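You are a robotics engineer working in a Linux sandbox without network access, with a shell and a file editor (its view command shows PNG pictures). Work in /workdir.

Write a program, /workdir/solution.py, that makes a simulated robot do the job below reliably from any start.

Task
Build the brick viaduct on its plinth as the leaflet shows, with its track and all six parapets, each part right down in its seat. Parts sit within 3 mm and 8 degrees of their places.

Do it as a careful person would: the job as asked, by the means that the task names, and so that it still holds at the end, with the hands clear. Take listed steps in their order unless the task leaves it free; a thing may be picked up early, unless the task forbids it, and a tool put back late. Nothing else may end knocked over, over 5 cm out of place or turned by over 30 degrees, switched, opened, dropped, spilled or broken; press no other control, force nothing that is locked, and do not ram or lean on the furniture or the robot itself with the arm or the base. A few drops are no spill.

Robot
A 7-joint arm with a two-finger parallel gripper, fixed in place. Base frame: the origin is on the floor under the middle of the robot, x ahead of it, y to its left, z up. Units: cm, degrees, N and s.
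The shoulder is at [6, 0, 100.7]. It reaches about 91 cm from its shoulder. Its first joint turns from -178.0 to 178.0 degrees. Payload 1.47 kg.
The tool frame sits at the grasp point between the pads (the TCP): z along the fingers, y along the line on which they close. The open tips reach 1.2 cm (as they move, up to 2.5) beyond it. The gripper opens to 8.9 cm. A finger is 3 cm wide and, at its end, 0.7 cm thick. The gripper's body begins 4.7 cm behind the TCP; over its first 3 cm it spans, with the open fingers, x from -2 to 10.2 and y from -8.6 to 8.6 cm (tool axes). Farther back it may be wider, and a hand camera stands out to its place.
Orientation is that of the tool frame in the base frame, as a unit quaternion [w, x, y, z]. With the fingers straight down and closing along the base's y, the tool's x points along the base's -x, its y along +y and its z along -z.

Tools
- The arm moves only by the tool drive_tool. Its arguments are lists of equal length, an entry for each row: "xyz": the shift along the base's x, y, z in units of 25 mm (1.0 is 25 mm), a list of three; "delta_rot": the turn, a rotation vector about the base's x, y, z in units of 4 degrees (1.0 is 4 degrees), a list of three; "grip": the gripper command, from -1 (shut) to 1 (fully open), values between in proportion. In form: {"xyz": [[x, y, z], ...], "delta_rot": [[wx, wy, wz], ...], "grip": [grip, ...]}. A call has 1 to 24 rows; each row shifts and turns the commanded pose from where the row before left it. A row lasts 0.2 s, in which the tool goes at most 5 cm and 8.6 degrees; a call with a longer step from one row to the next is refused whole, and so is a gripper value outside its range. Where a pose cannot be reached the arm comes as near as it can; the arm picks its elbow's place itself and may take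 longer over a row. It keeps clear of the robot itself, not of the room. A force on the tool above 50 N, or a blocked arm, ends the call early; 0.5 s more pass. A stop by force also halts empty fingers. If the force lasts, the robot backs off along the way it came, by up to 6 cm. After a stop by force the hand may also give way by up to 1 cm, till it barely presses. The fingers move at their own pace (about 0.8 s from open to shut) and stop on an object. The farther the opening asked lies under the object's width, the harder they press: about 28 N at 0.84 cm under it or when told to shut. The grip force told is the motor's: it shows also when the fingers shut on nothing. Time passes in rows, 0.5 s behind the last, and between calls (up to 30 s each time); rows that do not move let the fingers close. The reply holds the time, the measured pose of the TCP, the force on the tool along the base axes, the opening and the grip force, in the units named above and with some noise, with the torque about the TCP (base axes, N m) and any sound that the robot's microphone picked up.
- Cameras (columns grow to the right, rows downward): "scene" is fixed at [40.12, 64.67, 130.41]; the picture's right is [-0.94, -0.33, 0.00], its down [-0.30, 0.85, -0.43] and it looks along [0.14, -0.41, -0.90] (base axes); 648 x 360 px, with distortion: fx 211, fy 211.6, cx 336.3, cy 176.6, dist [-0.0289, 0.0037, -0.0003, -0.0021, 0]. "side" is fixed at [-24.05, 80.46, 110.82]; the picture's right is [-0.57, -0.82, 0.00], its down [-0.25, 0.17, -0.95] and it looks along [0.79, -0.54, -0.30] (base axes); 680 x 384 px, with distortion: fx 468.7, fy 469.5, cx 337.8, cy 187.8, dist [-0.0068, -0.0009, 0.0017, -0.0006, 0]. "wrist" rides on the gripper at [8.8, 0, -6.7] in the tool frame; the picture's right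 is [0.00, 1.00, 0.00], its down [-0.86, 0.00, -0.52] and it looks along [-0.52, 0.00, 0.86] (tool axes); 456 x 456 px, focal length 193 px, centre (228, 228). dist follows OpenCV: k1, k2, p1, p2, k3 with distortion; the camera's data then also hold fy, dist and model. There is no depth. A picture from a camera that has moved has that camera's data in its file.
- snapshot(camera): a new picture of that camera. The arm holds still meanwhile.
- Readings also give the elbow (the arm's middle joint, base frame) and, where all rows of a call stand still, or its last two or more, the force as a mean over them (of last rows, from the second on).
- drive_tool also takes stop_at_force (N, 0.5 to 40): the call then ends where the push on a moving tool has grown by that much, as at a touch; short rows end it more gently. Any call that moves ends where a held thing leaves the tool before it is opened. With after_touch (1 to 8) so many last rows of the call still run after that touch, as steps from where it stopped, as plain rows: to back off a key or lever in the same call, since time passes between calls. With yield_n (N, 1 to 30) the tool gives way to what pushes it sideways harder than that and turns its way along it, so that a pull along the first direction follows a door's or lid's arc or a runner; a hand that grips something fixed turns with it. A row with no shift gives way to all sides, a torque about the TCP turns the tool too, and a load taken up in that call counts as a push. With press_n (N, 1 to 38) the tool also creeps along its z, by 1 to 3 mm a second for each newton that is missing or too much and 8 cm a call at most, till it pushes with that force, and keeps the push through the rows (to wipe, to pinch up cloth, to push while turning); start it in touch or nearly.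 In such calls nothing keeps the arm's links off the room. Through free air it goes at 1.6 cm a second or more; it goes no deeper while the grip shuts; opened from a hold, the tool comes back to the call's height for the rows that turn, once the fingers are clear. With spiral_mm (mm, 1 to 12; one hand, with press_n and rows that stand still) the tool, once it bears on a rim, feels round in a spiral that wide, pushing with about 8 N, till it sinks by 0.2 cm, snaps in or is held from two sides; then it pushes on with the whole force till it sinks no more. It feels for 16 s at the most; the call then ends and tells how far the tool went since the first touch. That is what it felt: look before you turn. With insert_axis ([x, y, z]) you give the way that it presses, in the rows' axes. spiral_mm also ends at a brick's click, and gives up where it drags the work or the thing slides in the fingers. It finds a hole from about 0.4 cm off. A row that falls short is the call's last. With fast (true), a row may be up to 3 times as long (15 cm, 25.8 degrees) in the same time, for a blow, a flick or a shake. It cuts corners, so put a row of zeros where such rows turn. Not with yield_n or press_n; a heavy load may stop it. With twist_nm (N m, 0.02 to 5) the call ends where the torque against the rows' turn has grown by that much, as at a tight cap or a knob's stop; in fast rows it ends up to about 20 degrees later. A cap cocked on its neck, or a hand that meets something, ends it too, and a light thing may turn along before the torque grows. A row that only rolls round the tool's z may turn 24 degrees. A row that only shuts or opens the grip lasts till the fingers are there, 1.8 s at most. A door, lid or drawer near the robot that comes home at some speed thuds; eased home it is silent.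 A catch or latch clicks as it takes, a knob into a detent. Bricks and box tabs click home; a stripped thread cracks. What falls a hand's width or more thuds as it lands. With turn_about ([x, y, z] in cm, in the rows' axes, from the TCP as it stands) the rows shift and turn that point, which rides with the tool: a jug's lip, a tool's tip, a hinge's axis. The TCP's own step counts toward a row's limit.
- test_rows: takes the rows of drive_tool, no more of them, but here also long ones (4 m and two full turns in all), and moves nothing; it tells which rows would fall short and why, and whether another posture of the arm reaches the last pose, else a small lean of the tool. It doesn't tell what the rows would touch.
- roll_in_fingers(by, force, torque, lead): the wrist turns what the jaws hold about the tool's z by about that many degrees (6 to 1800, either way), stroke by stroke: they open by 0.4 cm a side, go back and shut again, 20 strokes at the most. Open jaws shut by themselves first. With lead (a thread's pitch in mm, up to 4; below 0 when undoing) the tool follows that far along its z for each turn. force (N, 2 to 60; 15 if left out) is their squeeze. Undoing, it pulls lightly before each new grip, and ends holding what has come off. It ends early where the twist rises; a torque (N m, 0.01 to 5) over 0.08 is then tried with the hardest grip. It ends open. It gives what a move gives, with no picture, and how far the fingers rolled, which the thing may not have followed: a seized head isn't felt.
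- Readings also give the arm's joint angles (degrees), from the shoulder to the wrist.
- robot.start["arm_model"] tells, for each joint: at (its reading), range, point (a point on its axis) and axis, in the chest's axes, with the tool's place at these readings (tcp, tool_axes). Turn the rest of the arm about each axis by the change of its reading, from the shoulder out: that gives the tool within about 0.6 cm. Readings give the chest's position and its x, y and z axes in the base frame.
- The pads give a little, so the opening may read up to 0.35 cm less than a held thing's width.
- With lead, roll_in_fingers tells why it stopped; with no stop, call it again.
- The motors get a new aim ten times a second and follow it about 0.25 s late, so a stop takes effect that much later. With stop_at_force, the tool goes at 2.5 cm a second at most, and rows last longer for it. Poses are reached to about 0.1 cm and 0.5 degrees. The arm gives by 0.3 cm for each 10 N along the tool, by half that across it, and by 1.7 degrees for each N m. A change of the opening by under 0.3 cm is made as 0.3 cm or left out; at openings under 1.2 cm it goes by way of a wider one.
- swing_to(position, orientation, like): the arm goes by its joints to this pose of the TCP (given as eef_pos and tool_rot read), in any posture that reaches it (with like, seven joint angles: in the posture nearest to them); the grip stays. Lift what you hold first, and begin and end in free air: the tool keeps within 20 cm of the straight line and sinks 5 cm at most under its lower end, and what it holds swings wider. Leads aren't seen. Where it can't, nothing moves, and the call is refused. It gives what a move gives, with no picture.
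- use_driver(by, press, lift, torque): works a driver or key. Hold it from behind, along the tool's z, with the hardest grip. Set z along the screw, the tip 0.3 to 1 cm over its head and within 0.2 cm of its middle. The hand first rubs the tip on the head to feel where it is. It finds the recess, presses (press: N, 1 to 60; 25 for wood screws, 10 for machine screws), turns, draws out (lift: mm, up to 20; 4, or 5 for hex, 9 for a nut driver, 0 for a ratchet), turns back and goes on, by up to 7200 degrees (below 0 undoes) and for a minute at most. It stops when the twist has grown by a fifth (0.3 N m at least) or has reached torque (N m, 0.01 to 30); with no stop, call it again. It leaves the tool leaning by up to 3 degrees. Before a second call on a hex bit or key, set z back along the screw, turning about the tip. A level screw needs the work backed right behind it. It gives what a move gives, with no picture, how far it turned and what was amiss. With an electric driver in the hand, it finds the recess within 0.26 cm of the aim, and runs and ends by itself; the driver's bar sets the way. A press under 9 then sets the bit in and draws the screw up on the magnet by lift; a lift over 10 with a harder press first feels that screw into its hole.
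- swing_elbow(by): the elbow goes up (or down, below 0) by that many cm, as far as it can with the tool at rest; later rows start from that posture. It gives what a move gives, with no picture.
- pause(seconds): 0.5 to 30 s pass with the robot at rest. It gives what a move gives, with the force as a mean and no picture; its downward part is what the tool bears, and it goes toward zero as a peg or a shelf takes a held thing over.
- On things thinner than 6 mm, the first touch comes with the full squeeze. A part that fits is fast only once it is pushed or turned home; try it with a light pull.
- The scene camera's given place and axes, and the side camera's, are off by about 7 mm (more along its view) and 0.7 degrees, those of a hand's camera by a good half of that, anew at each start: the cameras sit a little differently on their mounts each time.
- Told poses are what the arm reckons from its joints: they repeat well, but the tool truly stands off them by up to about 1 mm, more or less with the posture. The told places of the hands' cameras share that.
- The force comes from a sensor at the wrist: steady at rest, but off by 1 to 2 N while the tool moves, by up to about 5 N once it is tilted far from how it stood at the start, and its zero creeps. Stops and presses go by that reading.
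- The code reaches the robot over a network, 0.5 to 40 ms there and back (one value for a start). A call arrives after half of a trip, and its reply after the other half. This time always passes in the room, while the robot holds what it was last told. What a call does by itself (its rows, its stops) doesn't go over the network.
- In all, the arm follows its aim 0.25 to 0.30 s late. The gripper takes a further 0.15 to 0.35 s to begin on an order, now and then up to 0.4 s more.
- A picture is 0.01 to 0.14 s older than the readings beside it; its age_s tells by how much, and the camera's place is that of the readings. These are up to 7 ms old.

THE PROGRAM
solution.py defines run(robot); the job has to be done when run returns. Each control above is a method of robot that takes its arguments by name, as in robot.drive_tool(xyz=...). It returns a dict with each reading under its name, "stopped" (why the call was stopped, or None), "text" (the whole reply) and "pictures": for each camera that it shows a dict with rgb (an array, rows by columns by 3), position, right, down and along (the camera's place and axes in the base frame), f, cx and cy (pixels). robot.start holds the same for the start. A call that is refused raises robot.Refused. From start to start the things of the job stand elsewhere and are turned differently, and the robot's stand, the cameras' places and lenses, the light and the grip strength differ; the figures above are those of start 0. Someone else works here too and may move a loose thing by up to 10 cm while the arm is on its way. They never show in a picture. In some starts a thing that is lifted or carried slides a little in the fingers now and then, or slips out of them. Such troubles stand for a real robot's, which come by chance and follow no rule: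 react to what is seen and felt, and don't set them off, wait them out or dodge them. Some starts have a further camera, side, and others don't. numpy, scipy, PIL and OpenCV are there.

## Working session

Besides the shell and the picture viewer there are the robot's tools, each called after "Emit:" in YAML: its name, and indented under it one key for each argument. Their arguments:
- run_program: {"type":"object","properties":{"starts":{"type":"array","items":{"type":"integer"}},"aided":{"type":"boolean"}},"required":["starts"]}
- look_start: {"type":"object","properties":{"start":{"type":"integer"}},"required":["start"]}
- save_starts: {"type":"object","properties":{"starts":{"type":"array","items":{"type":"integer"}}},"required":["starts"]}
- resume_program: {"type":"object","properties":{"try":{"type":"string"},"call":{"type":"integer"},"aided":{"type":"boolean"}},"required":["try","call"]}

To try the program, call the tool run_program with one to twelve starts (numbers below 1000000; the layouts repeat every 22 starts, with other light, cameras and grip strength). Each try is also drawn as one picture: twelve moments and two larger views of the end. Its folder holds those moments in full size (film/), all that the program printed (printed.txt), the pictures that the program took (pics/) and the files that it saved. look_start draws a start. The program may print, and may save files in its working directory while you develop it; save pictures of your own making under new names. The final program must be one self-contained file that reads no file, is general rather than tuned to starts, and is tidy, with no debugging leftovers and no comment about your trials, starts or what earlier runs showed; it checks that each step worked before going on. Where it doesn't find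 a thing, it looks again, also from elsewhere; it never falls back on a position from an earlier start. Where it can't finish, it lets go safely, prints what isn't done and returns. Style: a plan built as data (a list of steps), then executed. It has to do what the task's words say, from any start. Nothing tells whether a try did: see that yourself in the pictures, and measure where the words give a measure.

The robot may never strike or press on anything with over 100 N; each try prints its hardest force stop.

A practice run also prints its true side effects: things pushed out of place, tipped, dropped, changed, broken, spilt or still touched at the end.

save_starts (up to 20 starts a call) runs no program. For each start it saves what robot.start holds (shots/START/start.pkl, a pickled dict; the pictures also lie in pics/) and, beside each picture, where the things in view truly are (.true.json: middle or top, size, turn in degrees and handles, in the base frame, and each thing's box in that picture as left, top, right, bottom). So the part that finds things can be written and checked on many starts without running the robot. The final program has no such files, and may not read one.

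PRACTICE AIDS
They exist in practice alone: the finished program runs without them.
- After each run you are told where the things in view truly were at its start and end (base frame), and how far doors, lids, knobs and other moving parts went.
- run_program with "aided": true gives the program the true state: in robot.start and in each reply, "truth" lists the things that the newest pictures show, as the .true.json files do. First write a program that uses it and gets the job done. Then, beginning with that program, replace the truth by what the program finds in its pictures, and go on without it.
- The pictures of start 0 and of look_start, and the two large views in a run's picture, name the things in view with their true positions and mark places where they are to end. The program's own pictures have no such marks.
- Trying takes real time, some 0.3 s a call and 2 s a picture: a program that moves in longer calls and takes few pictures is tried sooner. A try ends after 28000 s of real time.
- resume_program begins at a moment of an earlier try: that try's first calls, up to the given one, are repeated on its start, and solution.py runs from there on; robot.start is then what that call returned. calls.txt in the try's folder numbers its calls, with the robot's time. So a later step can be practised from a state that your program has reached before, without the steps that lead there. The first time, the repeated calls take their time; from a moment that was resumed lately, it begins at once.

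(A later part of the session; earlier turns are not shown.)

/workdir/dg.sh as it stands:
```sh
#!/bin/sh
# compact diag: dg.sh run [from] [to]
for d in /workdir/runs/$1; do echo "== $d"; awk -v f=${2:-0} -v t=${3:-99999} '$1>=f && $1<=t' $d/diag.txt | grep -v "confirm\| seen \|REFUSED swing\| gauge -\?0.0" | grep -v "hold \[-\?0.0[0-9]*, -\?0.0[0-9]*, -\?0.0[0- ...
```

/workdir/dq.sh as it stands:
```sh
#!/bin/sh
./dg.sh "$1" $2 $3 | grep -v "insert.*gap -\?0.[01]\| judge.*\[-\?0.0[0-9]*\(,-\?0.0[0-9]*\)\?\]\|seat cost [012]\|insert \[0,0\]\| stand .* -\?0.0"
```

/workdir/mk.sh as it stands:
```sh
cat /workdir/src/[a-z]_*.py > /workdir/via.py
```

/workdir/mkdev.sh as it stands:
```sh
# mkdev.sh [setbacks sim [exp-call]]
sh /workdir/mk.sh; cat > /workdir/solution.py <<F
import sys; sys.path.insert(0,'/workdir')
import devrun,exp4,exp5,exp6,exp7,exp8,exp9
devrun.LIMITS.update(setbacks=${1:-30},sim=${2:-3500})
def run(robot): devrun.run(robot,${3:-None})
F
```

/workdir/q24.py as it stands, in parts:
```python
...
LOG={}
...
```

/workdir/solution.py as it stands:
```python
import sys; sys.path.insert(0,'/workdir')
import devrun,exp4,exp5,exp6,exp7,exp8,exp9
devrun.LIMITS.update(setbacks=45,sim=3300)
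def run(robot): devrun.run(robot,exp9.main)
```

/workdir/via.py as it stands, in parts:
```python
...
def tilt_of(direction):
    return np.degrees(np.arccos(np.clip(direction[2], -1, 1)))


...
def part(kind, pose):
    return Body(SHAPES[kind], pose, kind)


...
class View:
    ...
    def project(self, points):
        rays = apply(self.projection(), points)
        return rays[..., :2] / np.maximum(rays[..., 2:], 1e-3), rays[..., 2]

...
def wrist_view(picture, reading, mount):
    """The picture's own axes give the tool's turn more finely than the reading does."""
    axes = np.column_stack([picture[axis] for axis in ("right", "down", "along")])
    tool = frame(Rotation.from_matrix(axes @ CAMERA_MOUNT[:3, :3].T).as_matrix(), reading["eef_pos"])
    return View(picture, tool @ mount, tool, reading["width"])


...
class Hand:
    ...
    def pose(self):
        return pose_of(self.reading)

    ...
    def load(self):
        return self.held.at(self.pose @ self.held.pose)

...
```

```bash
cd /workdir && sh mkdev.sh 30 150 && python -c "import via" && cat devrun.py
```

```text
"""dev wrapper: records calls, prints diagnostics"""
import sys,os,pickle,time,traceback,shutil
import numpy as np
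KN={'viaduct abutment':'abutment','viaduct pier':'pier','viaduct arch':'arch','deck slab':'deck','viaduct track':'track','parapet wall':'parapet'}
LIMITS={'setbacks':7,'sim':1300}
class Cap(Exception): pass
class Rec:
    def __init__(s,r): s.r=r; s.start=r.start; s.Refused=r.Refused; s.log=[]; s.truth=[]; s.t=0; s.n=0
    def __getattr__(s,name):
        def call(**k):
            s.n+=1
            if s.t-s.start['t']>LIMITS['sim']: raise Cap()
            try: out=getattr(s.r,name)(**k)
            except s.r.Refused as e: s.log.append((name,k,str(e))); s.note('REFUSED',name,str(e)[:150]); raise
            s.t=out.get('t',s.t)
            if out.get('stopped') and 'as was asked' not in out['stopped']: s.note('STOP',out['stopped'][:150])
            if name=='snapshot': s.truth=out.get('truth') or []
            s.log.append((name,k,out)); return out
        return call
    def note(s,*a):
        with open('diag.txt','a') as f: print('%4d %4.0f'%(s.n,s.t),*a,file=f)
def hook(via,rec):
    B={}; init=via.Builder.__init__
    def ini(self,robot): init(self,robot); B['b']=self
    via.Builder.__init__=ini
    r=lambda a,n=2:np.round(a,n).tolist()
    def loc(b):
        w=B['b'].world; l=via.invert(w.site)@b.pose
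        return '%s(%.2f,%.2f,%.2f y%.0f t%.0f)'%(b.kind[:3],*via.apply(l,b.shape.middle),np.degrees(np.arctan2(l[1,0],l[0,0])),via.tilt_of(l[:3,2]))
    def err(b):
        c=[t for t in rec.truth if KN.get(t['name'])==b.kind]
        if not c: return ''
        t=min(c,key=lambda t:np.linalg.norm(t['centre']-b.middle)); d=(b.middle-t['centre'])@B['b'].world.site[:3,:3]
        return 'e%s t%s'%(str(r(d)).replace(' ',''),t['tilt']) if np.linalg.norm(d)<3 else ''
    def dbg(what,*a):
        if not isinstance(what,str): rec.note('   confirm',loc(a[0]),r(what.quality(a[0])),err(a[0])); return
        if what=='hold':
            d=via.apply(a[1].pose,a[1].shape.middle)-via.apply(a[0].pose,a[0].shape.middle); rec.note('  hold',r(d),r(via.turn_between(a[0].pose,a[1].pose),1),r(a[2]),err(a[1].at(B['b'].hand.pose@a[1].pose)))
        elif what=='sight': rec.note('  sight',r(a[1].middle-a[0].middle),r(a[2]),err(a[1]))
        elif what=='insert': rec.note('  insert',a[1],'gap',r(a[2]),'seat',r((via.invert(B['b'].world.site@a[0].place)@a[4])[:2,3]))
        elif what=='judge': rec.note('  judge',loc(a[1]),r(a[2]),r(a[3]),err(a[1]))
        elif what=='plan':
            w=B['b'].world; rec.plans[rec.n]=dict(state(w),step=a[0].name,body=(a[1].kind,a[1].pose))
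            t=a[2]
            if isinstance(t,(via.Drag,via.Push)): rec.note('PLAN',a[0].name,loc(t.body),'drag',r(t.move@w.site[:3,:3],1)[:2],'t%.0f'%via.tilt_of(-t.tool[:3,2])); return
            a=(a[0],t.body if t else a[1]); rec.note('PLAN',a[0].name,loc(a[1]),t and '%s cost %.1f w%.1f o%.1f t%.0f>%.0f sq%d'%('seat' if t.seats else loc(a[1].at(t.goal)),t.cost,t.grasp.width,t.opening,via.tilt_of(-(a[1].pose@t.grasp.pose)[:3,2]),via.tilt_of(-(t.goal@t.grasp.pose)[:3,2]),t.grasp.square))
        else: rec.note(what,*[loc(x) if hasattr(x,'kind') and hasattr(x,'pose') else x for x in a])
    via.DEBUG=dbg; rec.plans={}; rec.reviews={}
    def state(w): return dict(site=w.site,mount=w.mount,palette=w.palette,leaflet=w.leaflet.pose,loose=[(b.kind,b.pose) for b in w.loose],seated={n:(b.kind,b.pose) for n,b in w.seated.items()})
    look=via.Hand.look; review=via.World.review
    def lk(self,mount): v=look(self,mount); v.call=rec.n; return v
    def rv(self,views,area,suspect=None):
        rec.reviews[rec.n]=dict(state(self),views=[v.call for v in views],area=area,suspect=suspect and (suspect.kind,suspect.pose))
        t=time.process_time(); review(self,views,area,suspect)
        if self.missing(): rec.note('MISSING',self.missing())
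        rec.reviews[rec.n]['after']=[(b.kind,b.pose) for b in self.loose]
    via.Hand.look=lk; via.World.review=rv
    def pr(*a):
        (B.get('n',0)<6 or 'not done' in str(a)) and print(*a); rec.note('!!',*a); B['n']=B.get('n',0)+1
        if B['n']>=LIMITS['setbacks']: raise Cap()
    via.print=pr
    return B
def run(robot,main=None):
    shutil.copy('/workdir/via.py','via_used.py'); sys.path.insert(0,os.getcwd()); import via_used as via
    rec=Rec(robot); B=hook(via,rec); t0=time.time()
    try: (main(via,rec) if main else via.run(rec))
    except Cap: print('CAP')
    except Exception: print(traceback.format_exc()[-900:]); rec.note(traceback.format_exc())
    finally:
        import cv2
        for _,_,o in rec.log:
            for p in (o.get('pictures') or {}).values() if isinstance(o,dict) else (): p['rgb']=cv2.imencode('.png',p['rgb'])[1]
        pickle.dump((robot.start,rec.log),open('rec.pkl','wb')); st=dict(robot.start); st.pop('pictures',None); pickle.dump((st,rec.plans,rec.reviews),open('states.pkl','wb'))
        print('calls',rec.n,'sim',round(rec.t),'real',round(time.time()-t0),'cpu',round(time.process_time()))
```

Emit:
run_program:
  starts: [351,338,124,110,108,18,101,19]
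  aided: true

```text
start 351: the program ran to its end; ended at 151 s after 73 calls; force stops 0; side effects: none; picture: runs/039_start351/film.png
truly, at the start (base frame, cm): viaduct abutment middle [61.0, 39.0, 81.6], turned -90.0 degrees; viaduct pier middle [62.7, 24.3, 80.6], turned 5.0 degrees; viaduct track middle [39.0, 9.0, 76.3], turned -90.0 degrees; viaduct abutment middle [54.1, 27.1, 81.6], turned -173.0 degrees; viaduct pier middle [54.9, 21.4, 80.6], turned -98.0 degrees; viaduct track middle [39.0, -8.0, 76.3], turned -90.0 degrees; viaduct arch middle [57.1, -23.1, 77.6], turned 21.0 degrees; deck slab middle [34.8, 44.7, 75.5], turned -56.0 degrees; parapet wall middle [37.5, -25.1, 76.4], turned -90.0 degrees; parapet wall middle [37.5, -36.9, 76.4], turned -90.0 degrees; viaduct arch middle [42.2, -45.7, 76.4], turned -11.0 degrees; deck slab middle [38.3, 32.7, 75.8], turned -104.0 degrees; parapet wall middle [41.5, -25.1, 76.4], turned -90.0 degrees; parapet wall middle [41.5, -36.9, 76.4], turned -90.0 degrees; viaduct arch middle [53.8, -34.2, 77.6], turned 123.0 degrees; deck slab middle [40.5, 22.5, 75.8], turned 0.0 degrees
truly, at the end (base frame, cm): viaduct abutment middle [54.5, 15.0, 83.0], turned -90.0 degrees; viaduct pier middle [62.7, 24.3, 80.6], turned 5.0 degrees; viaduct track middle [39.0, 9.0, 76.3], turned -90.0 degrees; viaduct abutment middle [54.1, 27.1, 81.6], turned -173.0 degrees; viaduct pier middle [54.9, 21.4, 80.6], turned -98.0 degrees; viaduct track middle [39.0, -8.0, 76.3], turned -90.0 degrees; viaduct arch middle [57.1, -23.1, 77.6], turned 20.0 degrees; deck slab middle [34.8, 44.8, 75.5], turned -56.0 degrees; parapet wall middle [37.5, -25.1, 76.4], turned -90.0 degrees; parapet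 wall middle [37.5, -36.9, 76.4], turned -90.0 degrees; viaduct arch middle [42.2, -45.7, 76.4], turned -11.0 degrees; deck slab middle [38.3, 32.7, 75.8], turned -104.0 degrees; parapet wall middle [41.5, -25.1, 76.4], turned -90.0 degrees; parapet wall middle [41.5, -36.9, 76.4], turned -90.0 degrees; viaduct arch middle [53.8, -34.2, 77.6], turned 123.0 degrees; deck slab middle [40.5, 22.5, 75.8], turned 0.0 degrees
CAP
calls 74 sim 151 real 229 cpu 42

start 338: the program ran to its end; ended at 151 s after 70 calls; force stops 0; side effects: none; picture: runs/039_start338/film.png
truly, at the start (base frame, cm): viaduct abutment middle [44.5, 6.1, 81.6], turned -96.0 degrees; viaduct pier middle [47.9, 15.3, 80.6], turned -89.0 degrees; viaduct track middle [34.0, -11.0, 76.3], turned -90.0 degrees; viaduct abutment middle [55.5, 12.3, 81.6], turned -15.0 degrees; viaduct pier middle [54.2, 4.5, 80.6], turned 120.0 degrees; viaduct track middle [34.0, -28.0, 76.3], turned -90.0 degrees; viaduct arch middle [56.0, -45.0, 77.6], turned -90.0 degrees; deck slab middle [33.7, 23.4, 75.8], turned 60.0 degrees; parapet wall middle [32.5, -45.1, 76.4], turned -90.0 degrees; parapet wall middle [32.9, -66.2, 74.8], turned -141.0 degrees; viaduct arch middle [50.5, -59.0, 77.6], turned -48.0 degrees; deck slab middle [31.4, 12.4, 75.8], turned 160.0 degrees; parapet wall middle [36.5, -45.1, 76.4], turned -90.0 degrees; parapet wall middle [44.0, -65.9, 74.8], turned -167.0 degrees; viaduct arch middle [47.6, -49.3, 77.6], turned -19.0 degrees; deck slab middle [35.5, 2.5, 75.8], turned 0.0 degrees
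truly, at the end (base frame, cm): viaduct abutment middle [49.5, -5.0, 83.0], turned -90.0 degrees; viaduct pier middle [47.9, 15.3, 80.6], turned -89.0 degrees; viaduct track middle [34.0, -11.0, 76.3], turned -90.0 degrees; viaduct abutment middle [55.5, 12.3, 81.6], turned -15.0 degrees; viaduct pier middle [54.2, 4.5, 80.6], turned 120.0 degrees; viaduct track middle [34.0, -28.0, 76.3], turned -90.0 degrees; viaduct arch middle [56.0, -45.0, 77.6], turned -90.0 degrees; deck slab middle [33.7, 23.4, 75.8], turned 60.0 degrees; parapet wall middle [32.5, -45.1, 76.4], turned -90.0 degrees; parapet wall middle [32.9, -66.2, 74.8], turned -141.0 degrees; viaduct arch middle [50.5, -59.0, 77.6], turned -48.0 degrees; deck slab middle [31.4, 12.4, 75.8], turned 160.0 degrees; parapet wall middle [36.5, -45.1, 76.4], turned -90.0 degrees; parapet wall middle [44.0, -65.9, 74.8], turned -167.0 degrees; viaduct arch middle [47.6, -49.3, 77.6], turned -19.0 degrees; deck slab middle [35.5, 2.5, 75.8], turned 0.0 degrees
CAP
calls 71 sim 150 real 219 cpu 40

start 124: the program ran to its end; ended at 150 s after 78 calls; force stops 0; side effects: none; picture: runs/039_start124/film.png
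truly, at the start (base frame, cm): viaduct abutment middle [61.0, 39.0, 81.6], turned -90.0 degrees; viaduct pier middle [35.0, 37.3, 80.6], turned 92.0 degrees; viaduct track middle [39.0, 9.0, 76.3], turned -90.0 degrees; viaduct abutment middle [58.6, 32.8, 81.6], turned 2.0 degrees; viaduct pier middle [56.1, 23.5, 80.6], turned -41.0 degrees; viaduct track middle [39.0, -8.0, 76.3], turned -90.0 degrees; viaduct arch middle [61.0, -25.0, 77.6], turned -90.0 degrees; deck slab middle [43.5, 40.5, 75.8], turned 84.0 degrees; parapet wall middle [37.5, -25.1, 76.4], turned -90.0 degrees; parapet wall middle [37.5, -36.9, 76.4], turned -90.0 degrees; viaduct arch middle [61.0, -36.5, 77.6], turned -90.0 degrees; deck slab middle [40.5, 31.0, 75.8], turned 0.0 degrees; parapet wall middle [41.5, -25.1, 76.4], turned -90.0 degrees; parapet wall middle [41.5, -36.9, 76.4], turned -90.0 degrees; viaduct arch middle [52.8, -26.0, 77.6], turned 130.0 degrees; deck slab middle [40.5, 22.5, 75.8], turned 0.0 degrees
truly, at the end (base frame, cm): viaduct abutment middle [54.5, 15.0, 83.0], turned -90.0 degrees; viaduct pier middle [35.0, 37.3, 80.6], turned 92.0 degrees; viaduct track middle [39.0, 9.0, 76.3], turned -90.0 degrees; viaduct abutment middle [58.6, 32.8, 81.6], turned 2.0 degrees; viaduct pier middle [56.1, 23.5, 80.6], turned -41.0 degrees; viaduct track middle [39.0, -8.0, 76.3], turned -90.0 degrees; viaduct arch middle [61.0, -25.0, 77.6], turned -90.0 degrees; deck slab middle [43.5, 40.5, 75.8], turned 84.0 degrees; parapet wall middle [37.5, -25.1, 76.4], turned -90.0 degrees; parapet wall middle [37.5, -36.9, 76.4], turned -90.0 degrees; viaduct arch middle [61.0, -36.5, 77.6], turned -90.0 degrees; deck slab middle [40.5, 31.0, 75.8], turned 0.0 degrees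; parapet wall middle [41.5, -25.1, 76.4], turned -90.0 degrees; parapet wall middle [41.5, -36.9, 76.4], turned -90.0 degrees; viaduct arch middle [52.8, -26.0, 77.6], turned 130.0 degrees; deck slab middle [40.5, 22.5, 75.8], turned 0.0 degrees
CAP
calls 79 sim 150 real 232 cpu 43

start 110: the program ran to its end; ended at 150 s after 67 calls; force stops 0; side effects: none; picture: runs/039_start110/film.png
truly, at the start (base frame, cm): viaduct abutment middle [33.4, 64.2, 81.6], turned 90.0 degrees; viaduct pier middle [33.5, 51.1, 80.6], turned 60.0 degrees; viaduct track middle [42.4, 26.9, 76.3], turned -45.0 degrees; viaduct abutment middle [40.8, 48.3, 81.6], turned 165.0 degrees; viaduct pier middle [45.8, 53.6, 80.6], turned -92.0 degrees; viaduct track middle [54.4, 14.8, 76.3], turned -45.0 degrees; viaduct arch middle [84.1, 12.9, 77.6], turned 141.0 degrees; deck slab middle [19.3, 53.0, 75.7], turned 26.0 degrees; parapet wall middle [65.5, 1.7, 76.4], turned -45.0 degrees; parapet wall middle [79.4, 19.2, 76.0], turned -153.0 degrees; viaduct arch middle [88.8, -0.1, 77.0], turned -167.0 degrees; deck slab middle [26.0, 43.9, 75.8], turned -98.0 degrees; parapet wall middle [68.3, 4.5, 76.4], turned -45.0 degrees; parapet wall middle [82.1, -9.0, 74.8], turned -130.0 degrees; viaduct arch middle [80.3, 8.1, 77.6], turned -45.0 degrees; deck slab middle [33.9, 37.5, 75.8], turned 45.0 degrees
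truly, at the end (base frame, cm): viaduct abutment middle [33.4, 64.2, 81.6], turned 90.0 degrees; viaduct pier middle [33.5, 51.1, 80.6], turned 60.0 degrees; viaduct track middle [42.4, 26.9, 76.3], turned -45.0 degrees; viaduct abutment middle [49.2, 42.1, 83.0], turned -45.0 degrees; viaduct pier middle [45.8, 53.6, 80.6], turned -92.0 degrees; viaduct track middle [54.4, 14.8, 76.3], turned -45.0 degrees; viaduct arch middle [84.1, 12.9, 77.6], turned 141.0 degrees; deck slab middle [18.4, 54.3, 74.9], turned 40.0 degrees; parapet wall middle [65.5, 1.7, 76.4], turned -45.0 degrees; parapet wall middle [79.4, 19.2, 76.0], turned -153.0 degrees; viaduct arch middle [88.8, -0.1, 77.0], turned -167.0 degrees; deck slab middle [26.0, 43.9, 75.8], turned -98.0 degrees; parapet wall middle [68.3, 4.5, 76.4], turned -45.0 degrees; parapet wall middle [82.1, -9.0, 74.8], turned -130.0 degrees; viaduct arch middle [80.3, 8.1, 77.6], turned -45.0 degrees; deck slab middle [33.9, 37.5, 75.8], turned 45.0 degrees
CAP
calls 68 sim 150 real 243 cpu 43

start 108: the program ran to its end; ended at 152 s after 80 calls; force stops 0; side effects: vd end0 is still touched; picture: runs/039_start108/film.png
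truly, at the start (base frame, cm): viaduct abutment middle [26.2, 60.1, 81.6], turned -45.0 degrees; viaduct pier middle [13.3, 45.3, 80.6], turned -39.0 degrees; viaduct track middle [31.8, 23.3, 76.3], turned -45.0 degrees; viaduct abutment middle [6.7, 45.8, 81.6], turned -31.0 degrees; viaduct pier middle [9.8, 53.4, 79.4], turned -66.0 degrees; viaduct track middle [43.8, 11.3, 76.3], turned -45.0 degrees; viaduct arch middle [71.4, 14.8, 77.6], turned -45.0 degrees; deck slab middle [27.3, 44.5, 75.8], turned 107.0 degrees; parapet wall middle [72.8, -13.6, 74.8], turned -107.0 degrees; parapet wall middle [63.2, -10.2, 76.4], turned -45.0 degrees; viaduct arch middle [87.1, 5.4, 76.4], turned 75.0 degrees; deck slab middle [17.3, 40.0, 75.8], turned 45.0 degrees; parapet wall middle [57.7, 1.0, 76.4], turned -45.0 degrees; parapet wall middle [68.0, -6.3, 76.0], turned 126.0 degrees; viaduct arch middle [69.7, 4.6, 77.6], turned -45.0 degrees; deck slab middle [22.1, 32.2, 75.8], turned 51.0 degrees
truly, at the end (base frame, cm): viaduct abutment middle [38.6, 38.5, 83.0], turned -45.0 degrees; viaduct pier middle [13.3, 45.3, 80.6], turned -39.0 degrees; viaduct track middle [31.8, 23.3, 76.3], turned -45.0 degrees; viaduct abutment middle [6.7, 45.8, 81.6], turned -31.0 degrees; viaduct pier middle [9.8, 53.4, 79.4], turned -66.0 degrees; viaduct track middle [43.8, 11.3, 76.3], turned -45.0 degrees; viaduct arch middle [71.4, 14.8, 77.6], turned -45.0 degrees; deck slab middle [27.3, 44.5, 75.8], turned 107.0 degrees; parapet wall middle [72.8, -13.6, 74.8], turned -107.0 degrees; parapet wall middle [63.2, -10.2, 76.4], turned -45.0 degrees; viaduct arch middle [87.1, 5.4, 76.4], turned 75.0 degrees; deck slab middle [17.3, 40.0, 75.8], turned 45.0 degrees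; parapet wall middle [57.7, 1.0, 76.4], turned -45.0 degrees; parapet wall middle [68.0, -6.3, 76.0], turned 126.0 degrees; viaduct arch middle [69.7, 4.6, 77.6], turned -45.0 degrees; deck slab middle [22.1, 32.2, 75.8], turned 51.0 degrees
CAP
calls 81 sim 152 real 226 cpu 38

start 18: the program ran to its end; ended at 152 s after 78 calls; force stops 0; side effects: none; picture: runs/039_start18/film.png
truly, at the start (base frame, cm): viaduct abutment middle [14.6, 50.9, 81.6], turned 47.0 degrees; viaduct pier middle [20.7, 52.7, 80.6], turned 43.0 degrees; viaduct track middle [21.2, 33.9, 76.3], turned -45.0 degrees; viaduct abutment middle [21.2, 65.1, 81.6], turned -45.0 degrees; viaduct pier middle [2.0, 59.3, 80.6], turned -153.0 degrees; viaduct track middle [33.2, 21.9, 76.3], turned -45.0 degrees; viaduct arch middle [60.8, 25.5, 77.6], turned -45.0 degrees; deck slab middle [-4.7, 55.5, 75.8], turned -35.0 degrees; parapet wall middle [44.3, 8.8, 76.4], turned -45.0 degrees; parapet wall middle [63.9, 10.8, 76.0], turned -141.0 degrees; viaduct arch middle [68.9, 17.3, 77.6], turned -45.0 degrees; deck slab middle [12.0, 61.7, 75.8], turned 32.0 degrees; parapet wall middle [70.1, 4.5, 74.3], turned 17.0 degrees; parapet wall middle [55.4, 3.3, 76.4], turned -45.0 degrees; viaduct arch middle [51.5, 15.8, 77.6], turned -144.0 degrees; deck slab middle [9.1, 40.4, 75.8], turned 59.0 degrees
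truly, at the end (base frame, cm): viaduct abutment middle [14.6, 50.9, 81.6], turned 47.0 degrees; viaduct pier middle [20.7, 52.7, 80.6], turned 43.0 degrees; viaduct track middle [21.2, 33.9, 76.3], turned -45.0 degrees; viaduct abutment middle [27.9, 49.2, 83.0], turned -45.0 degrees; viaduct pier middle [2.0, 59.3, 80.6], turned -153.0 degrees; viaduct track middle [33.2, 21.9, 76.3], turned -45.0 degrees; viaduct arch middle [60.8, 25.5, 77.6], turned -45.0 degrees; deck slab middle [-4.7, 55.5, 75.8], turned -35.0 degrees; parapet wall middle [44.3, 8.8, 76.4], turned -45.0 degrees; parapet wall middle [63.9, 10.8, 76.0], turned -141.0 degrees; viaduct arch middle [68.9, 17.3, 77.6], turned -45.0 degrees; deck slab middle [12.0, 61.7, 75.8], turned 32.0 degrees; parapet wall middle [70.1, 4.5, 74.3], turned 17.0 degrees; parapet wall middle [55.4, 3.3, 76.4], turned -45.0 degrees; viaduct arch middle [51.5, 15.8, 77.6], turned -144.0 degrees; deck slab middle [9.1, 40.4, 75.8], turned 59.0 degrees
CAP
calls 79 sim 152 real 204 cpu 38

start 101: the program ran to its end; ended at 150 s after 63 calls; force stops 0; side effects: vd end1 is still touched; picture: runs/039_start101/film.png
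truly, at the start (base frame, cm): viaduct abutment middle [24.0, 49.6, 81.6], turned -135.0 degrees; viaduct pier middle [17.3, 47.6, 80.6], turned -95.0 degrees; viaduct track middle [35.4, 19.8, 76.3], turned -45.0 degrees; viaduct abutment middle [37.8, 45.5, 81.6], turned 44.0 degrees; viaduct pier middle [31.7, 40.7, 80.6], turned 121.0 degrees; viaduct track middle [47.4, 7.8, 76.3], turned -45.0 degrees; viaduct arch middle [75.0, 11.3, 77.6], turned -45.0 degrees; deck slab middle [10.0, 42.6, 75.8], turned 130.0 degrees; parapet wall middle [58.4, -5.4, 76.4], turned -45.0 degrees; parapet wall middle [66.8, -13.7, 76.4], turned -45.0 degrees; viaduct arch middle [84.4, -1.7, 77.6], turned 37.0 degrees; deck slab middle [20.9, 36.4, 75.8], turned 45.0 degrees; parapet wall middle [74.9, 0.5, 76.0], turned -54.0 degrees; parapet wall middle [75.9, -15.5, 75.1], turned 123.0 degrees; viaduct arch middle [67.5, 6.4, 77.6], turned 59.0 degrees; deck slab middle [26.9, 30.4, 75.8], turned 45.0 degrees
truly, at the end (base frame, cm): viaduct abutment middle [24.0, 49.6, 81.6], turned -135.0 degrees; viaduct pier middle [17.3, 47.6, 80.6], turned -95.0 degrees; viaduct track middle [35.4, 19.8, 76.3], turned -45.0 degrees; viaduct abutment middle [42.1, 35.0, 83.1], turned -45.0 degrees; viaduct pier middle [31.7, 40.7, 80.6], turned 121.0 degrees; viaduct track middle [47.4, 7.8, 76.3], turned -45.0 degrees; viaduct arch middle [75.0, 11.3, 77.6], turned -45.0 degrees; deck slab middle [10.0, 42.6, 75.8], turned 130.0 degrees; parapet wall middle [58.4, -5.4, 76.4], turned -45.0 degrees; parapet wall middle [66.8, -13.7, 76.4], turned -45.0 degrees; viaduct arch middle [84.4, -1.7, 77.6], turned 37.0 degrees; deck slab middle [20.9, 36.4, 75.8], turned 45.0 degrees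; parapet wall middle [74.9, 0.5, 76.0], turned -54.0 degrees; parapet wall middle [75.9, -15.5, 75.1], turned 123.0 degrees; viaduct arch middle [67.5, 6.4, 77.6], turned 59.0 degrees; deck slab middle [26.9, 30.4, 75.8], turned 45.0 degrees
CAP
calls 64 sim 150 real 219 cpu 39

start 19: the program ran to its end; ended at 151 s after 68 calls; force stops 0; side effects: none; picture: runs/039_start19/film.png
truly, at the start (base frame, cm): viaduct abutment middle [29.4, 57.8, 81.6], turned -103.0 degrees; viaduct pier middle [15.4, 51.8, 79.4], turned -26.0 degrees; viaduct track middle [42.4, 26.9, 76.3], turned -45.0 degrees; viaduct abutment middle [42.1, 58.6, 81.6], turned 55.0 degrees; viaduct pier middle [39.4, 50.7, 80.6], turned 135.0 degrees; viaduct track middle [54.4, 14.8, 76.3], turned -45.0 degrees; viaduct arch middle [82.0, 18.4, 77.6], turned -45.0 degrees; deck slab middle [21.9, 49.5, 75.8], turned 45.0 degrees; parapet wall middle [89.6, -3.1, 74.9], turned 99.0 degrees; parapet wall middle [73.8, -6.6, 76.4], turned -45.0 degrees; viaduct arch middle [89.5, 7.5, 77.6], turned 90.0 degrees; deck slab middle [27.9, 43.5, 75.8], turned 45.0 degrees; parapet wall middle [68.3, 4.5, 76.4], turned -45.0 degrees; parapet wall middle [76.7, -3.8, 76.4], turned -45.0 degrees; viaduct arch middle [74.2, 12.9, 77.6], turned 5.0 degrees; deck slab middle [34.4, 36.6, 75.8], turned 70.0 degrees
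truly, at the end (base frame, cm): viaduct abutment middle [49.1, 42.1, 83.0], turned -45.0 degrees; viaduct pier middle [15.4, 51.8, 79.4], turned -26.0 degrees; viaduct track middle [42.4, 26.9, 76.3], turned -45.0 degrees; viaduct abutment middle [42.1, 58.6, 81.6], turned 55.0 degrees; viaduct pier middle [39.4, 50.7, 80.6], turned 135.0 degrees; viaduct track middle [54.4, 14.8, 76.3], turned -45.0 degrees; viaduct arch middle [82.0, 18.4, 77.6], turned -45.0 degrees; deck slab middle [21.9, 49.5, 75.8], turned 45.0 degrees; parapet wall middle [89.6, -3.1, 74.9], turned 99.0 degrees; parapet wall middle [73.8, -6.6, 76.4], turned -45.0 degrees; viaduct arch middle [89.5, 7.5, 77.6], turned 90.0 degrees; deck slab middle [27.9, 43.5, 75.8], turned 45.0 degrees; parapet wall middle [68.3, 4.5, 76.4], turned -45.0 degrees; parapet wall middle [76.7, -3.8, 76.4], turned -45.0 degrees; viaduct arch middle [74.2, 12.9, 77.6], turned 5.0 degrees; deck slab middle [34.4, 36.6, 75.8], turned 70.0 degrees
CAP
calls 69 sim 151 real 230 cpu 49
```

```bash
cd /workdir && ./dg.sh "039_start110" | head -20; ls runs | grep start110; ./dq.sh 038_start354 | grep -v "MISSING\|gauge" | awk 'NR<8 || NR>0' | tail -70
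```

```text
== /workdir/runs/039_start110
 48 94 P abu(-24.8,-1.48,6.45 y-150 t0) seat cost 1.2 w5.2 o7.0 t0>0 sq1
 62 145 insert [0,0] gap -0.05 seat [-0.0,-0.0]
024_start110
027_start110
029_start110
039_start110
1051 1806 insert [0,5] gap 0.21 seat [0.09,0.08]
1071 1837 judge par(-9.0,-2.29,13.60 y-0 t0) 0 [-inf,-inf] 
1085 1858 P par(2.0,9.94,0.29 y0 t90) par(-36.00,-9.50,4.39 y-150 t90) cost 8.0 w1.7 o2.9 t20>70 sq1
1161 1987 P par(7.0,-6.00,0.29 y-1 t90) drag [-2.2,-3.9] t38
1199 2048 P par(6.9,-6.04,0.29 y0 t90) drag [-1.2,-4.3] t38
1233 2110 P par(6.9,-6.04,0.29 y0 t90) drag [-29.0,-7.8] t10
1274 2192 judge par(-9.0,-2.29,13.60 y-0 t0) 0 [-inf,-inf] 
1284 2207 P par(-36.0,-9.50,4.39 y-30 t90) par(-36.00,-9.50,4.39 y-135 t90) cost 11.3 w0.6 o2.4 t0>0 sq1
1320 2272 judge par(-9.0,-2.29,13.60 y-0 t0) 0 [-inf,-inf] 
1320 2272 P par(-36.0,-9.38,4.39 y-42 t90) seat cost 6.9 w0.6 o2.4 t58>32 sq1
1355 2326 judge par(-0.0,-2.28,13.60 y0 t0) 0 [-inf,-inf] 
1355 2326 P par(42.3,-2.50,0.85 y141 t0) par(-36.00,-9.50,0.85 y-60 t0) cost 3.1 w0.7 o2.5 t7>7 sq0
1365 2341 hold [-0.29,0.06,0.48] [-2.2,-2.7,-0.5] [1.02,0.72,0.94,0.88,1.03,1.06,0.86] e[-0.35,0.29,-0.52] t7
1373 2356 stand par(-36.0,-9.47,0.51 y-60 t0) -0.34
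1394 2393 judge par(-0.0,-2.28,13.60 y0 t0) 0 [-inf,-inf] 
1427 2443 judge par(9.0,-2.26,13.60 y0 t0) 0 [-inf,-inf] 
1427 2443 !! no parapet is in sight
1526 2601 P par(6.8,-6.05,0.29 y0 t90) None
1526 2601 !! the parapet can be neither grasped nor pushed
1540 2625 P par(6.8,-6.05,0.29 y-0 t90) None
1540 2625 !! the parapet can be neither grasped nor pushed
1554 2645 P par(6.7,-6.05,0.29 y0 t90) None
1554 2645 !! the parapet can be neither grasped nor pushed
1566 2665 P par(6.8,-6.04,0.29 y0 t90) drag [1.2,-4.3] t18
1598 2720 P par(6.8,-6.13,0.29 y0 t90) None
1598 2720 !! the parapet can be neither grasped nor pushed
1611 2742 P par(6.8,-6.13,0.29 y0 t90) None
1611 2742 !! the parapet can be neither grasped nor pushed
1626 2766 P par(6.8,-6.16,0.29 y0 t90) None
1626 2766 !! the parapet can be neither grasped nor pushed
1643 2794 P par(6.8,-6.15,0.29 y0 t90) None
1643 2794 !! the parapet can be neither grasped nor pushed
1655 2816 P par(6.8,-6.16,0.29 y0 t90) None
1655 2816 !! the parapet can be neither grasped nor pushed
1670 2836 P par(6.8,-6.14,0.29 y0 t90) None
1670 2836 !! the parapet can be neither grasped nor pushed
1683 2858 P par(6.8,-6.15,0.29 y0 t90) None
1683 2858 !! the parapet can be neither grasped nor pushed
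1695 2880 P par(6.8,-6.15,0.29 y0 t90) None
1695 2880 !! the parapet can be neither grasped nor pushed
1706 2900 P par(6.8,-6.16,0.29 y0 t90) None
1706 2900 !! the parapet can be neither grasped nor pushed
1721 2924 P par(6.8,-6.15,0.29 y0 t90) None
1721 2924 !! the parapet can be neither grasped nor pushed
1735 2950 P par(6.8,-6.13,0.29 y0 t90) None
1735 2950 !! the parapet can be neither grasped nor pushed
1748 2970 P par(6.8,-6.18,0.29 y0 t90) None
1748 2970 !! the parapet can be neither grasped nor pushed
1764 2995 P par(6.8,-6.14,0.29 y0 t90) None
1764 2995 !! the parapet can be neither grasped nor pushed
1778 3016 P par(6.8,-6.16,0.29 y0 t90) None
1778 3016 !! the parapet can be neither grasped nor pushed
1791 3037 P par(6.8,-6.14,0.29 y0 t90) None
1791 3037 !! the parapet can be neither grasped nor pushed
1824 3089 P par(6.8,-6.15,0.29 y0 t90) None
1824 3089 !! the parapet can be neither grasped nor pushed
1840 3114 P par(6.8,-6.14,0.29 y0 t90) None
1840 3114 !! the parapet can be neither grasped nor pushed
1854 3135 P par(6.8,-6.17,0.29 y0 t90) None
1854 3135 !! the parapet can be neither grasped nor pushed
1867 3156 P par(6.8,-6.13,0.29 y0 t90) None
1867 3156 !! the parapet can be neither grasped nor pushed
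1899 3204 P par(6.8,-6.14,0.29 y0 t90) None
1899 3204 !! the parapet can be neither grasped nor pushed
1915 3229 P par(6.8,-6.14,0.29 y0 t90) None
1915 3229 !! the parapet can be neither grasped nor pushed
1929 3251 P par(6.8,-6.14,0.29 y0 t90) None
1929 3251 !! the parapet can be neither grasped nor pushed
1942 3272 P par(6.8,-6.13,0.29 y0 t90) None
1942 3272 !! the parapet can be neither grasped nor pushed
```

```bash
cd /workdir && ./dq.sh 038_start359 | grep -v "MISSING\|gauge" | tail -60
```

```text
1135 1903 P par(-35.9,-9.46,4.39 y130 t90) seat cost 6.4 w0.6 o2.4 t58>32 sq1
1157 1936 insert [0,1] gap 0.47 seat [0.02,0.06]
1162 1941 insert [0,2] gap 0.44 seat [0.02,0.05]
1167 1946 insert [0,3] gap 0.43 seat [0.01,0.07]
1172 1951 insert [0,4] gap 0.44 seat [0.0,0.07]
1202 1993 P par(10.5,3.30,2.49 y3 t90) None
1202 1993 !! the parapet can be neither grasped nor pushed
1216 2024 P par(10.5,3.30,2.49 y3 t90) None
1216 2024 !! the parapet can be neither grasped nor pushed
1230 2077 P par(10.5,3.31,2.49 y2 t90) None
1230 2077 !! the parapet can be neither grasped nor pushed
1246 2115 P par(10.5,3.31,2.49 y3 t90) None
1246 2115 !! the parapet can be neither grasped nor pushed
1259 2146 P par(10.5,3.29,2.49 y3 t90) None
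1259 2146 !! the parapet can be neither grasped nor pushed
1276 2184 P par(10.5,3.30,2.49 y2 t90) None
1276 2184 !! the parapet can be neither grasped nor pushed
1290 2227 P par(10.5,3.28,2.49 y2 t90) None
1290 2227 !! the parapet can be neither grasped nor pushed
1307 2268 P par(10.5,3.31,2.49 y2 t90) None
1307 2268 !! the parapet can be neither grasped nor pushed
1322 2299 P par(10.5,3.28,2.49 y3 t90) None
1322 2299 !! the parapet can be neither grasped nor pushed
1323 2314 !! there is no free way
1397 2420 P par(10.5,3.28,2.49 y3 t90) None
1397 2420 !! the parapet can be neither grasped nor pushed
1413 2463 P par(10.5,3.30,2.49 y3 t90) None
1413 2463 !! the parapet can be neither grasped nor pushed
1426 2499 P par(10.5,3.29,2.49 y2 t90) None
1426 2499 !! the parapet can be neither grasped nor pushed
1443 2539 P par(10.5,3.32,2.49 y3 t90) None
1443 2539 !! the parapet can be neither grasped nor pushed
1458 2575 P par(10.5,3.31,2.49 y3 t90) None
1458 2575 !! the parapet can be neither grasped nor pushed
1475 2626 P par(10.5,3.32,2.49 y3 t90) None
1475 2626 !! the parapet can be neither grasped nor pushed
1491 2658 P par(10.5,3.28,2.49 y2 t90) None
1491 2658 !! the parapet can be neither grasped nor pushed
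1507 2696 P par(10.5,3.32,2.49 y2 t90) None
1507 2696 !! the parapet can be neither grasped nor pushed
1521 2728 P par(10.5,3.29,2.49 y3 t90) None
1521 2728 !! the parapet can be neither grasped nor pushed
1533 2764 !! there is no free way
1603 2872 P par(10.5,3.29,2.49 y3 t90) None
1603 2872 !! the parapet can be neither grasped nor pushed
1618 2904 P par(10.5,3.31,2.49 y3 t90) None
1618 2904 !! the parapet can be neither grasped nor pushed
1652 2974 P par(10.5,3.30,2.49 y2 t90) None
1652 2974 !! the parapet can be neither grasped nor pushed
1666 3006 P par(10.5,3.30,2.49 y3 t90) None
1666 3006 !! the parapet can be neither grasped nor pushed
1678 3043 !! there is no free way
1748 3151 P par(10.5,3.30,2.49 y3 t90) None
1748 3151 !! the parapet can be neither grasped nor pushed
1763 3183 P par(10.5,3.30,2.49 y3 t90) None
1763 3183 !! the parapet can be neither grasped nor pushed
1796 3247 P par(10.5,3.30,2.49 y2 t90) None
1796 3247 !! the parapet can be neither grasped nor pushed
1810 3282 P par(10.5,3.29,2.49 y3 t90) None
1810 3282 !! the parapet can be neither grasped nor pushed
```

```bash
cd /workdir && cat > q36.py <<'E'
import pickle,sys,numpy as np
start,log=pickle.load(open('runs/%s/rec.pkl'%sys.argv[1],'rb'))
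name=sys.argv[2]; p=np.array(eval(sys.argv[3]))
last=None
for i,(n,k,o) in enumerate([('start',{},start)]+log):
    if isinstance(o,dict) and o.get('truth'):
        c=[t for t in o['truth'] if t['name']==name and np.linalg.norm(np.array(t['centre'])-p)<5]
        if c:
            cur=(c[0]['centre'],c[0]['tilt'])
            if cur!=last: print(i,n,round(o['t'],1),cur,np.round(o['eef_pos']))
            last=cur
E
python q36.py 039_start110 "deck slab" "[19.3,53,75.7]"
```

```text
0 start 0.0 ([19.3, 53.0, 75.7], 22) [ 45.  28. 100.]
17 drive_tool 48.9 ([18.4, 54.3, 74.9], 13) [55. 23. 78.]
```

```bash
cd /workdir && ./dg.sh 038_start362 | grep -v "MISSING\|gauge" | awk '$1>900' | head -70
```

```text
== /workdir/runs/038_start362
 903 1408 insert [0,9] gap 0.86 seat [-0.0,0.08]
 908 1413 insert [0,10] gap 0.86 seat [-0.01,0.07]
 913 1417 insert [0,11] gap 0.85 seat [-0.01,0.11]
 918 1422 insert [0,12] gap 0.88 seat [-0.03,0.09]
 923 1427 insert [0,13] gap 0.87 seat [0.01,0.07]
 928 1431 insert [0,14] gap 0.86 seat [0.01,0.12]
 929 1432 !! the near middle parapet does not go into its seat
 939 1446 stand par(-35.9,-9.48,1.25 y90 t0) 0.4
 968 1491 judge tra(-6.7,0.10,13.28 y0 t0) 0 [-0.02,-0.01] e[0.02,-0.07,0.03] t0
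 975 1502 judge tra(6.7,0.11,13.28 y0 t0) 0 [-0.02,-0.02] e[-0.13,0.09,0.03] t0
 982 1513 judge par(-8.9,2.37,13.60 y0 t0) 0 [0.01,-0.02] e[0.02,-0.06,0.05] t0
 989 1524 judge par(0.0,2.38,13.60 y-0 t0) 0 [-0.02,-0.01] e[-0.07,0.09,0.05] t0
 996 1536 judge par(9.0,2.39,13.60 y0 t0) 0 [-0.01,-0.0] 
1005 1550 judge par(-8.8,-2.17,13.60 y-180 t0) 0 [0.01,-0.02] 
1014 1565 P par(-35.9,-9.65,0.85 y90 t0) seat cost 2.2 w0.6 o2.4 t0>0 sq1
1028 1587 insert [0,0] gap 0.43 seat [-0.01,0.08]
1033 1592 insert [0,1] gap 0.4 seat [-0.0,0.07]
1038 1598 insert [0,2] gap 0.4 seat [-0.02,0.1]
1043 1603 insert [0,3] gap 0.43 seat [-0.01,0.07]
1048 1609 insert [0,4] gap 0.42 seat [-0.01,0.09]
1053 1614 insert [0,5] gap 0.41 seat [-0.01,0.09]
1058 1620 insert [0,6] gap 0.41 seat [-0.0,0.09]
1063 1625 insert [0,7] gap 0.43 seat [-0.01,0.08]
1068 1630 insert [0,8] gap 0.39 seat [-0.01,0.06]
1073 1636 insert [0,9] gap 0.4 seat [-0.01,0.08]
1078 1642 insert [0,10] gap 0.43 seat [-0.01,0.08]
1083 1647 insert [0,11] gap 0.43 seat [-0.01,0.08]
1088 1652 insert [0,12] gap 0.43 seat [-0.0,0.08]
1093 1658 insert [0,13] gap 0.41 seat [-0.01,0.06]
1098 1663 insert [0,14] gap 0.42 seat [-0.0,0.15]
1099 1664 !! the near middle parapet does not go into its seat
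1109 1678 stand par(-36.0,-9.43,0.81 y90 t0) -0.04
1138 1724 judge tra(-6.7,0.10,13.28 y0 t0) 0 [-0.02,-0.02] e[0.02,0.07,0.03] t0
1145 1736 judge tra(6.7,0.11,13.28 y0 t0) 0 [-0.02,-0.0] e[-0.13,0.09,0.03] t0
1152 1748 judge par(-8.9,2.37,13.60 y0 t0) 0 [-0.03,-0.02] e[0.02,-0.06,0.05] t0
1159 1759 judge par(0.0,2.38,13.60 y-0 t0) 0 [-0.03,-0.03] e[-0.07,0.09,0.05] t0
1166 1770 judge par(9.0,2.39,13.60 y0 t0) 0 [-0.01,-0.04] 
1175 1784 judge par(-8.8,-2.17,13.60 y-180 t0) 0 [-0.02,-0.01] 
1185 1799 P par(-36.0,-9.37,0.85 y90 t0) seat cost 2.2 w0.6 o2.4 t0>0 sq1
1188 1804 sight [-0.15,-0.01,-0.0] 0.42 e[-0.09,-0.11,0.1] t180
1199 1819 insert [0,0] gap 0.43 seat [-0.01,0.08]
1204 1824 insert [0,1] gap 0.42 seat [-0.01,0.08]
1209 1830 insert [0,2] gap 0.4 seat [-0.01,0.09]
1214 1836 insert [0,3] gap 0.41 seat [-0.0,0.06]
1216 1837 hold [0.1,0.05,0.02] [-0.1,-0.2,0.1] [0.74,0.5,0.67,0.6,0.57,0.7] e[-0.19,0.07,0.05] t180
1219 1841 insert [0,4] gap 0.41 seat [-0.01,0.07]
1224 1847 insert [0,5] gap 0.43 seat [-0.01,0.08]
1229 1852 insert [0,6] gap 0.4 seat [-0.0,0.06]
1234 1858 insert [0,7] gap 0.38 seat [-0.02,0.06]
1239 1864 insert [0,8] gap 0.39 seat [-0.01,0.06]
1244 1869 insert [0,9] gap 0.38 seat [0.01,0.08]
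1249 1875 insert [0,10] gap 0.4 seat [0.0,0.07]
1254 1881 insert [0,11] gap 0.43 seat [-0.0,0.08]
1259 1886 insert [0,12] gap 0.43 seat [-0.0,0.08]
1264 1892 insert [0,13] gap 0.39 seat [-0.0,0.09]
1269 1897 insert [0,14] gap 0.41 seat [0.0,0.07]
1270 1898 !! the near middle parapet does not go into its seat
1280 1913 stand par(-36.0,-9.49,0.82 y-60 t0) -0.03
1310 1962 judge tra(-6.7,0.10,13.28 y0 t0) 0 [-0.01,-0.01] e[0.02,0.07,0.03] t0
1317 1973 judge tra(6.7,0.11,13.28 y0 t0) 0 [0.01,-0.02] e[-0.05,0.02,0.03] t0
1324 1984 judge par(-8.9,2.37,13.60 y0 t0) 0 [-0.02,-0.0] e[0.02,-0.06,0.05] t0
1331 1995 judge par(0.0,2.38,13.60 y-0 t0) 0 [-0.01,-0.01] e[-0.07,0.09,0.05] t0
1338 2006 judge par(9.0,2.39,13.60 y0 t0) 0 [0.02,-0.01] 
1347 2020 judge par(-8.8,-2.17,13.60 y-180 t0) 0 [-0.03,-0.02] 
1347 2020 P par(-35.9,-9.59,0.85 y-61 t0) seat cost 2.1 w0.6 o2.4 t0>0 sq1
1362 2044 insert [0,0] gap 0.42 seat [0.0,0.07]
1367 2049 insert [0,1] gap 0.41 seat [-0.01,0.06]
1372 2054 insert [0,2] gap 0.41 seat [-0.0,0.08]
1377 2060 insert [0,3] gap 0.43 seat [0.0,0.07]
```

```bash
cd /workdir && cat q24.py; cat rr.py | head -50; python - <<'E'
import pickle
st,plans,reviews=pickle.load(open('/workdir/runs/038_start362/states.pkl','rb'))
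print([(k,v['views'],v['suspect'] and v['suspect'][0]) for k,v in reviews.items() if 700<k<1400])
E
./dg.sh 038_start362 | grep -v "MISSING\|gauge\|insert\|judge" | awk '$1>600 && $1<945'
```

```text
"""replay reviews with all seated parts in doubt"""
from q12 import *
def rp(run,call,doubt=True):
    st,plans,rev=pickle.load(open(f'runs/{run}/states.pkl','rb')); start,log=LOG.setdefault(run,rr.load(run)) if run not in LOG else LOG[run]
    s=rev[call]; r=R(); r.start=st; w=World(Hand(r),PLAN); w.site,w.mount,w.palette=s['site'],s['mount'],s['palette']; w.leaflet=Body(LEAFLET,s['leaflet'])
    w.loose=[part(k,p) for k,p in s['loose']]; w.seated={n:part(k,p) for n,(k,p) in s['seated'].items()}; V=[]
    for i in s['views']:
        j=i-1
        while isinstance(log[j][2],str) or log[j][0]=='snapshot': j-=1
        V.append(wrist_view(rr.pic(log[i][2]),log[j][2],w.mount))
    sus=s['suspect'] and next((b for b in w.loose if np.allclose(b.pose,s['suspect'][1])),None)
    if doubt: w.doubted=set(w.seated)
    before=list(w.loose); S=set(w.seated); B=[]; f=w.check_seated
    w.check_seated=lambda v:(f(v),B.extend(w.belied))
    t=time.time(); w.review(V,s['area'],sus)
    print(run[:3]+run[9:],call,len(V),'belied',B,'unseated',S-set(w.seated) or '','miss',w.missing(),[loc(w,b) for b in w.loose if b not in before],'%.0fs'%(time.time()-t),flush=True); return w,V
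LOG={}
if __name__=='__main__':
    run=sys.argv[1]; rev=pickle.load(open(f'runs/{run}/states.pkl','rb'))[2]
    for c in (map(int,sys.argv[2:]) if sys.argv[2:] else sorted(rev)[1:]): rp(run,c)
"""read a recorded run: python rr.py run a b   prints calls; import for load()"""
import sys,pickle,glob,numpy as np,cv2
def load(run):
    d='/workdir/runs/'+run; start,log=pickle.load(open(d+'/rec.pkl','rb')); return start,[None]+log
def pic(o):
    p=dict(o['pictures']['wrist']); p['rgb']=cv2.imdecode(p['rgb'],1); return p
def show(log,a,b):
    for i in range(a,b+1):
        n,k,o=log[i]
        if isinstance(o,str): print(i,n,'REFUSED',o[:80]); continue
        if n=='snapshot': print(i,n); continue
        s=''
        if n=='drive_tool': s='d%s n%d g%.2f %s'%(np.round(np.sum(k['xyz'],0)*2.5,2).tolist(),len(k['xyz']),(k['grip'][0]+1)/2*8.89,k.get('stop_at_force',''))
        print(i,n[:5],s,'t%.0f'%o['t'],o['eef_pos'],'w',o['width'],o['grip_force'],'F',o['wrist_force'],(o['stopped'] or '')[:30],o.get('sound',''))
def sheet(log,ids,out='v/m.png',crop=None,sc=1,cols=3):
    ims=[]
    for i in ids:
        while log[i][0]!='snapshot': i+=1
        im=pic(log[i][2])['rgb'][...,::-1]
        if crop: im=im[crop[1]:crop[3],crop[0]:crop[2]]
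        im=cv2.resize(np.ascontiguousarray(im),None,fx=sc,fy=sc,interpolation=cv2.INTER_CUBIC); cv2.putText(im,str(i),(5,18),0,0.6,(0,255,255),2); ims.append(im)
    while len(ims)%cols: ims.append(0*ims[0])
    cv2.imwrite(out,np.vstack([np.hstack(ims[i:i+cols]) for i in range(0,len(ims),cols)]))
if __name__=='__main__':
    start,log=load(sys.argv[1])
    for r in sys.argv[2:]: show(log,*map(int,r.split('-'))); print()
[(788, [782, 784, 786, 788], 'parapet'), (797, [791, 793, 795, 797], 'parapet'), (950, [944, 946, 948, 950], 'parapet'), (959, [953, 955, 957, 959], 'parapet'), (1014, [1008, 1010, 1012, 1014], 'parapet'), (1120, [1114, 1116, 1118, 1120], 'parapet'), (1129, [1123, 1125, 1127, 1129], 'parapet'), (1185, [1179, 1181, 1183, 1185], 'parapet'), (1291, [1285, 1287, 1289, 1291], 'parapet'), (1301, [1295, 1297, 1299, 1301], 'parapet')]
 621 1032 P par(33.7,-6.61,0.85 y174 t0) seat cost 2.3 w0.6 o2.4 t0>0 sq1
 663 1098 P par(-2.6,9.22,0.85 y47 t0) seat cost 2.4 w0.6 o2.4 t10>10 sq1
 767 1217 !! the near middle parapet does not go into its seat
 777 1231 stand par(-36.0,-9.46,0.70 y120 t0) -0.15
 843 1340 P par(-35.9,-9.50,0.85 y120 t0) seat cost 2.1 w0.6 o2.4 t0>0 sq1
 880 1385 hold [0.03,-0.07,-0.06] [0.0,6.8,-0.2] [0.71,0.59,0.62,0.77,0.68,0.87] e[-0.18,-0.11,0.1] t179
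 929 1432 !! the near middle parapet does not go into its seat
 939 1446 stand par(-35.9,-9.48,1.25 y90 t0) 0.4
```

```bash
cd /workdir && cat > q37.py <<'E'
"""crop views of a review around the suspect"""
from q24 import *
import cv2
run=sys.argv[1]; rows=[]
for call in map(int,sys.argv[2:]):
    st,plans,rev=pickle.load(open(f'runs/{run}/states.pkl','rb')); start,log=LOG.setdefault(run,rr.load(run)) if run not in LOG else LOG[run]
    s=rev[call]; sus=part(*s['suspect']); 
    c=[part(*a) for a in s['after']]; b=min(c,key=lambda b:np.linalg.norm(b.middle-sus.middle)); ims=[]
    for i in s['views']:
        j=i-1
        while isinstance(log[j][2],str) or log[j][0]=='snapshot': j-=1
        p=rr.pic(log[i][2]); v=wrist_view(p,log[j][2],s['mount']); u=v.project(b.middle)[0].astype(int)
        im=cv2.getRectSubPix(np.ascontiguousarray(p['rgb'][...,::-1]),(110,110),tuple(map(float,u)))
        ims.append(cv2.resize(im,None,fx=3.5,fy=3.5,interpolation=cv2.INTER_CUBIC))
    tr=[t for t in log[s['views'][-1]][2].get('truth') or [] if np.linalg.norm(t['centre']-b.middle)<2]
    print(call,round(tilt_of(b.pose[:3,2])),[t['tilt'] for t in tr])
    rows.append(np.hstack(ims+[0*ims[0]]*(4-len(ims))))
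cv2.imwrite('v/m.png',np.vstack(rows))
E
python q37.py 038_start362 788 1120 1291
```

```text
788 0 [180]
1120 180 [180]
1291 0 [180]
```

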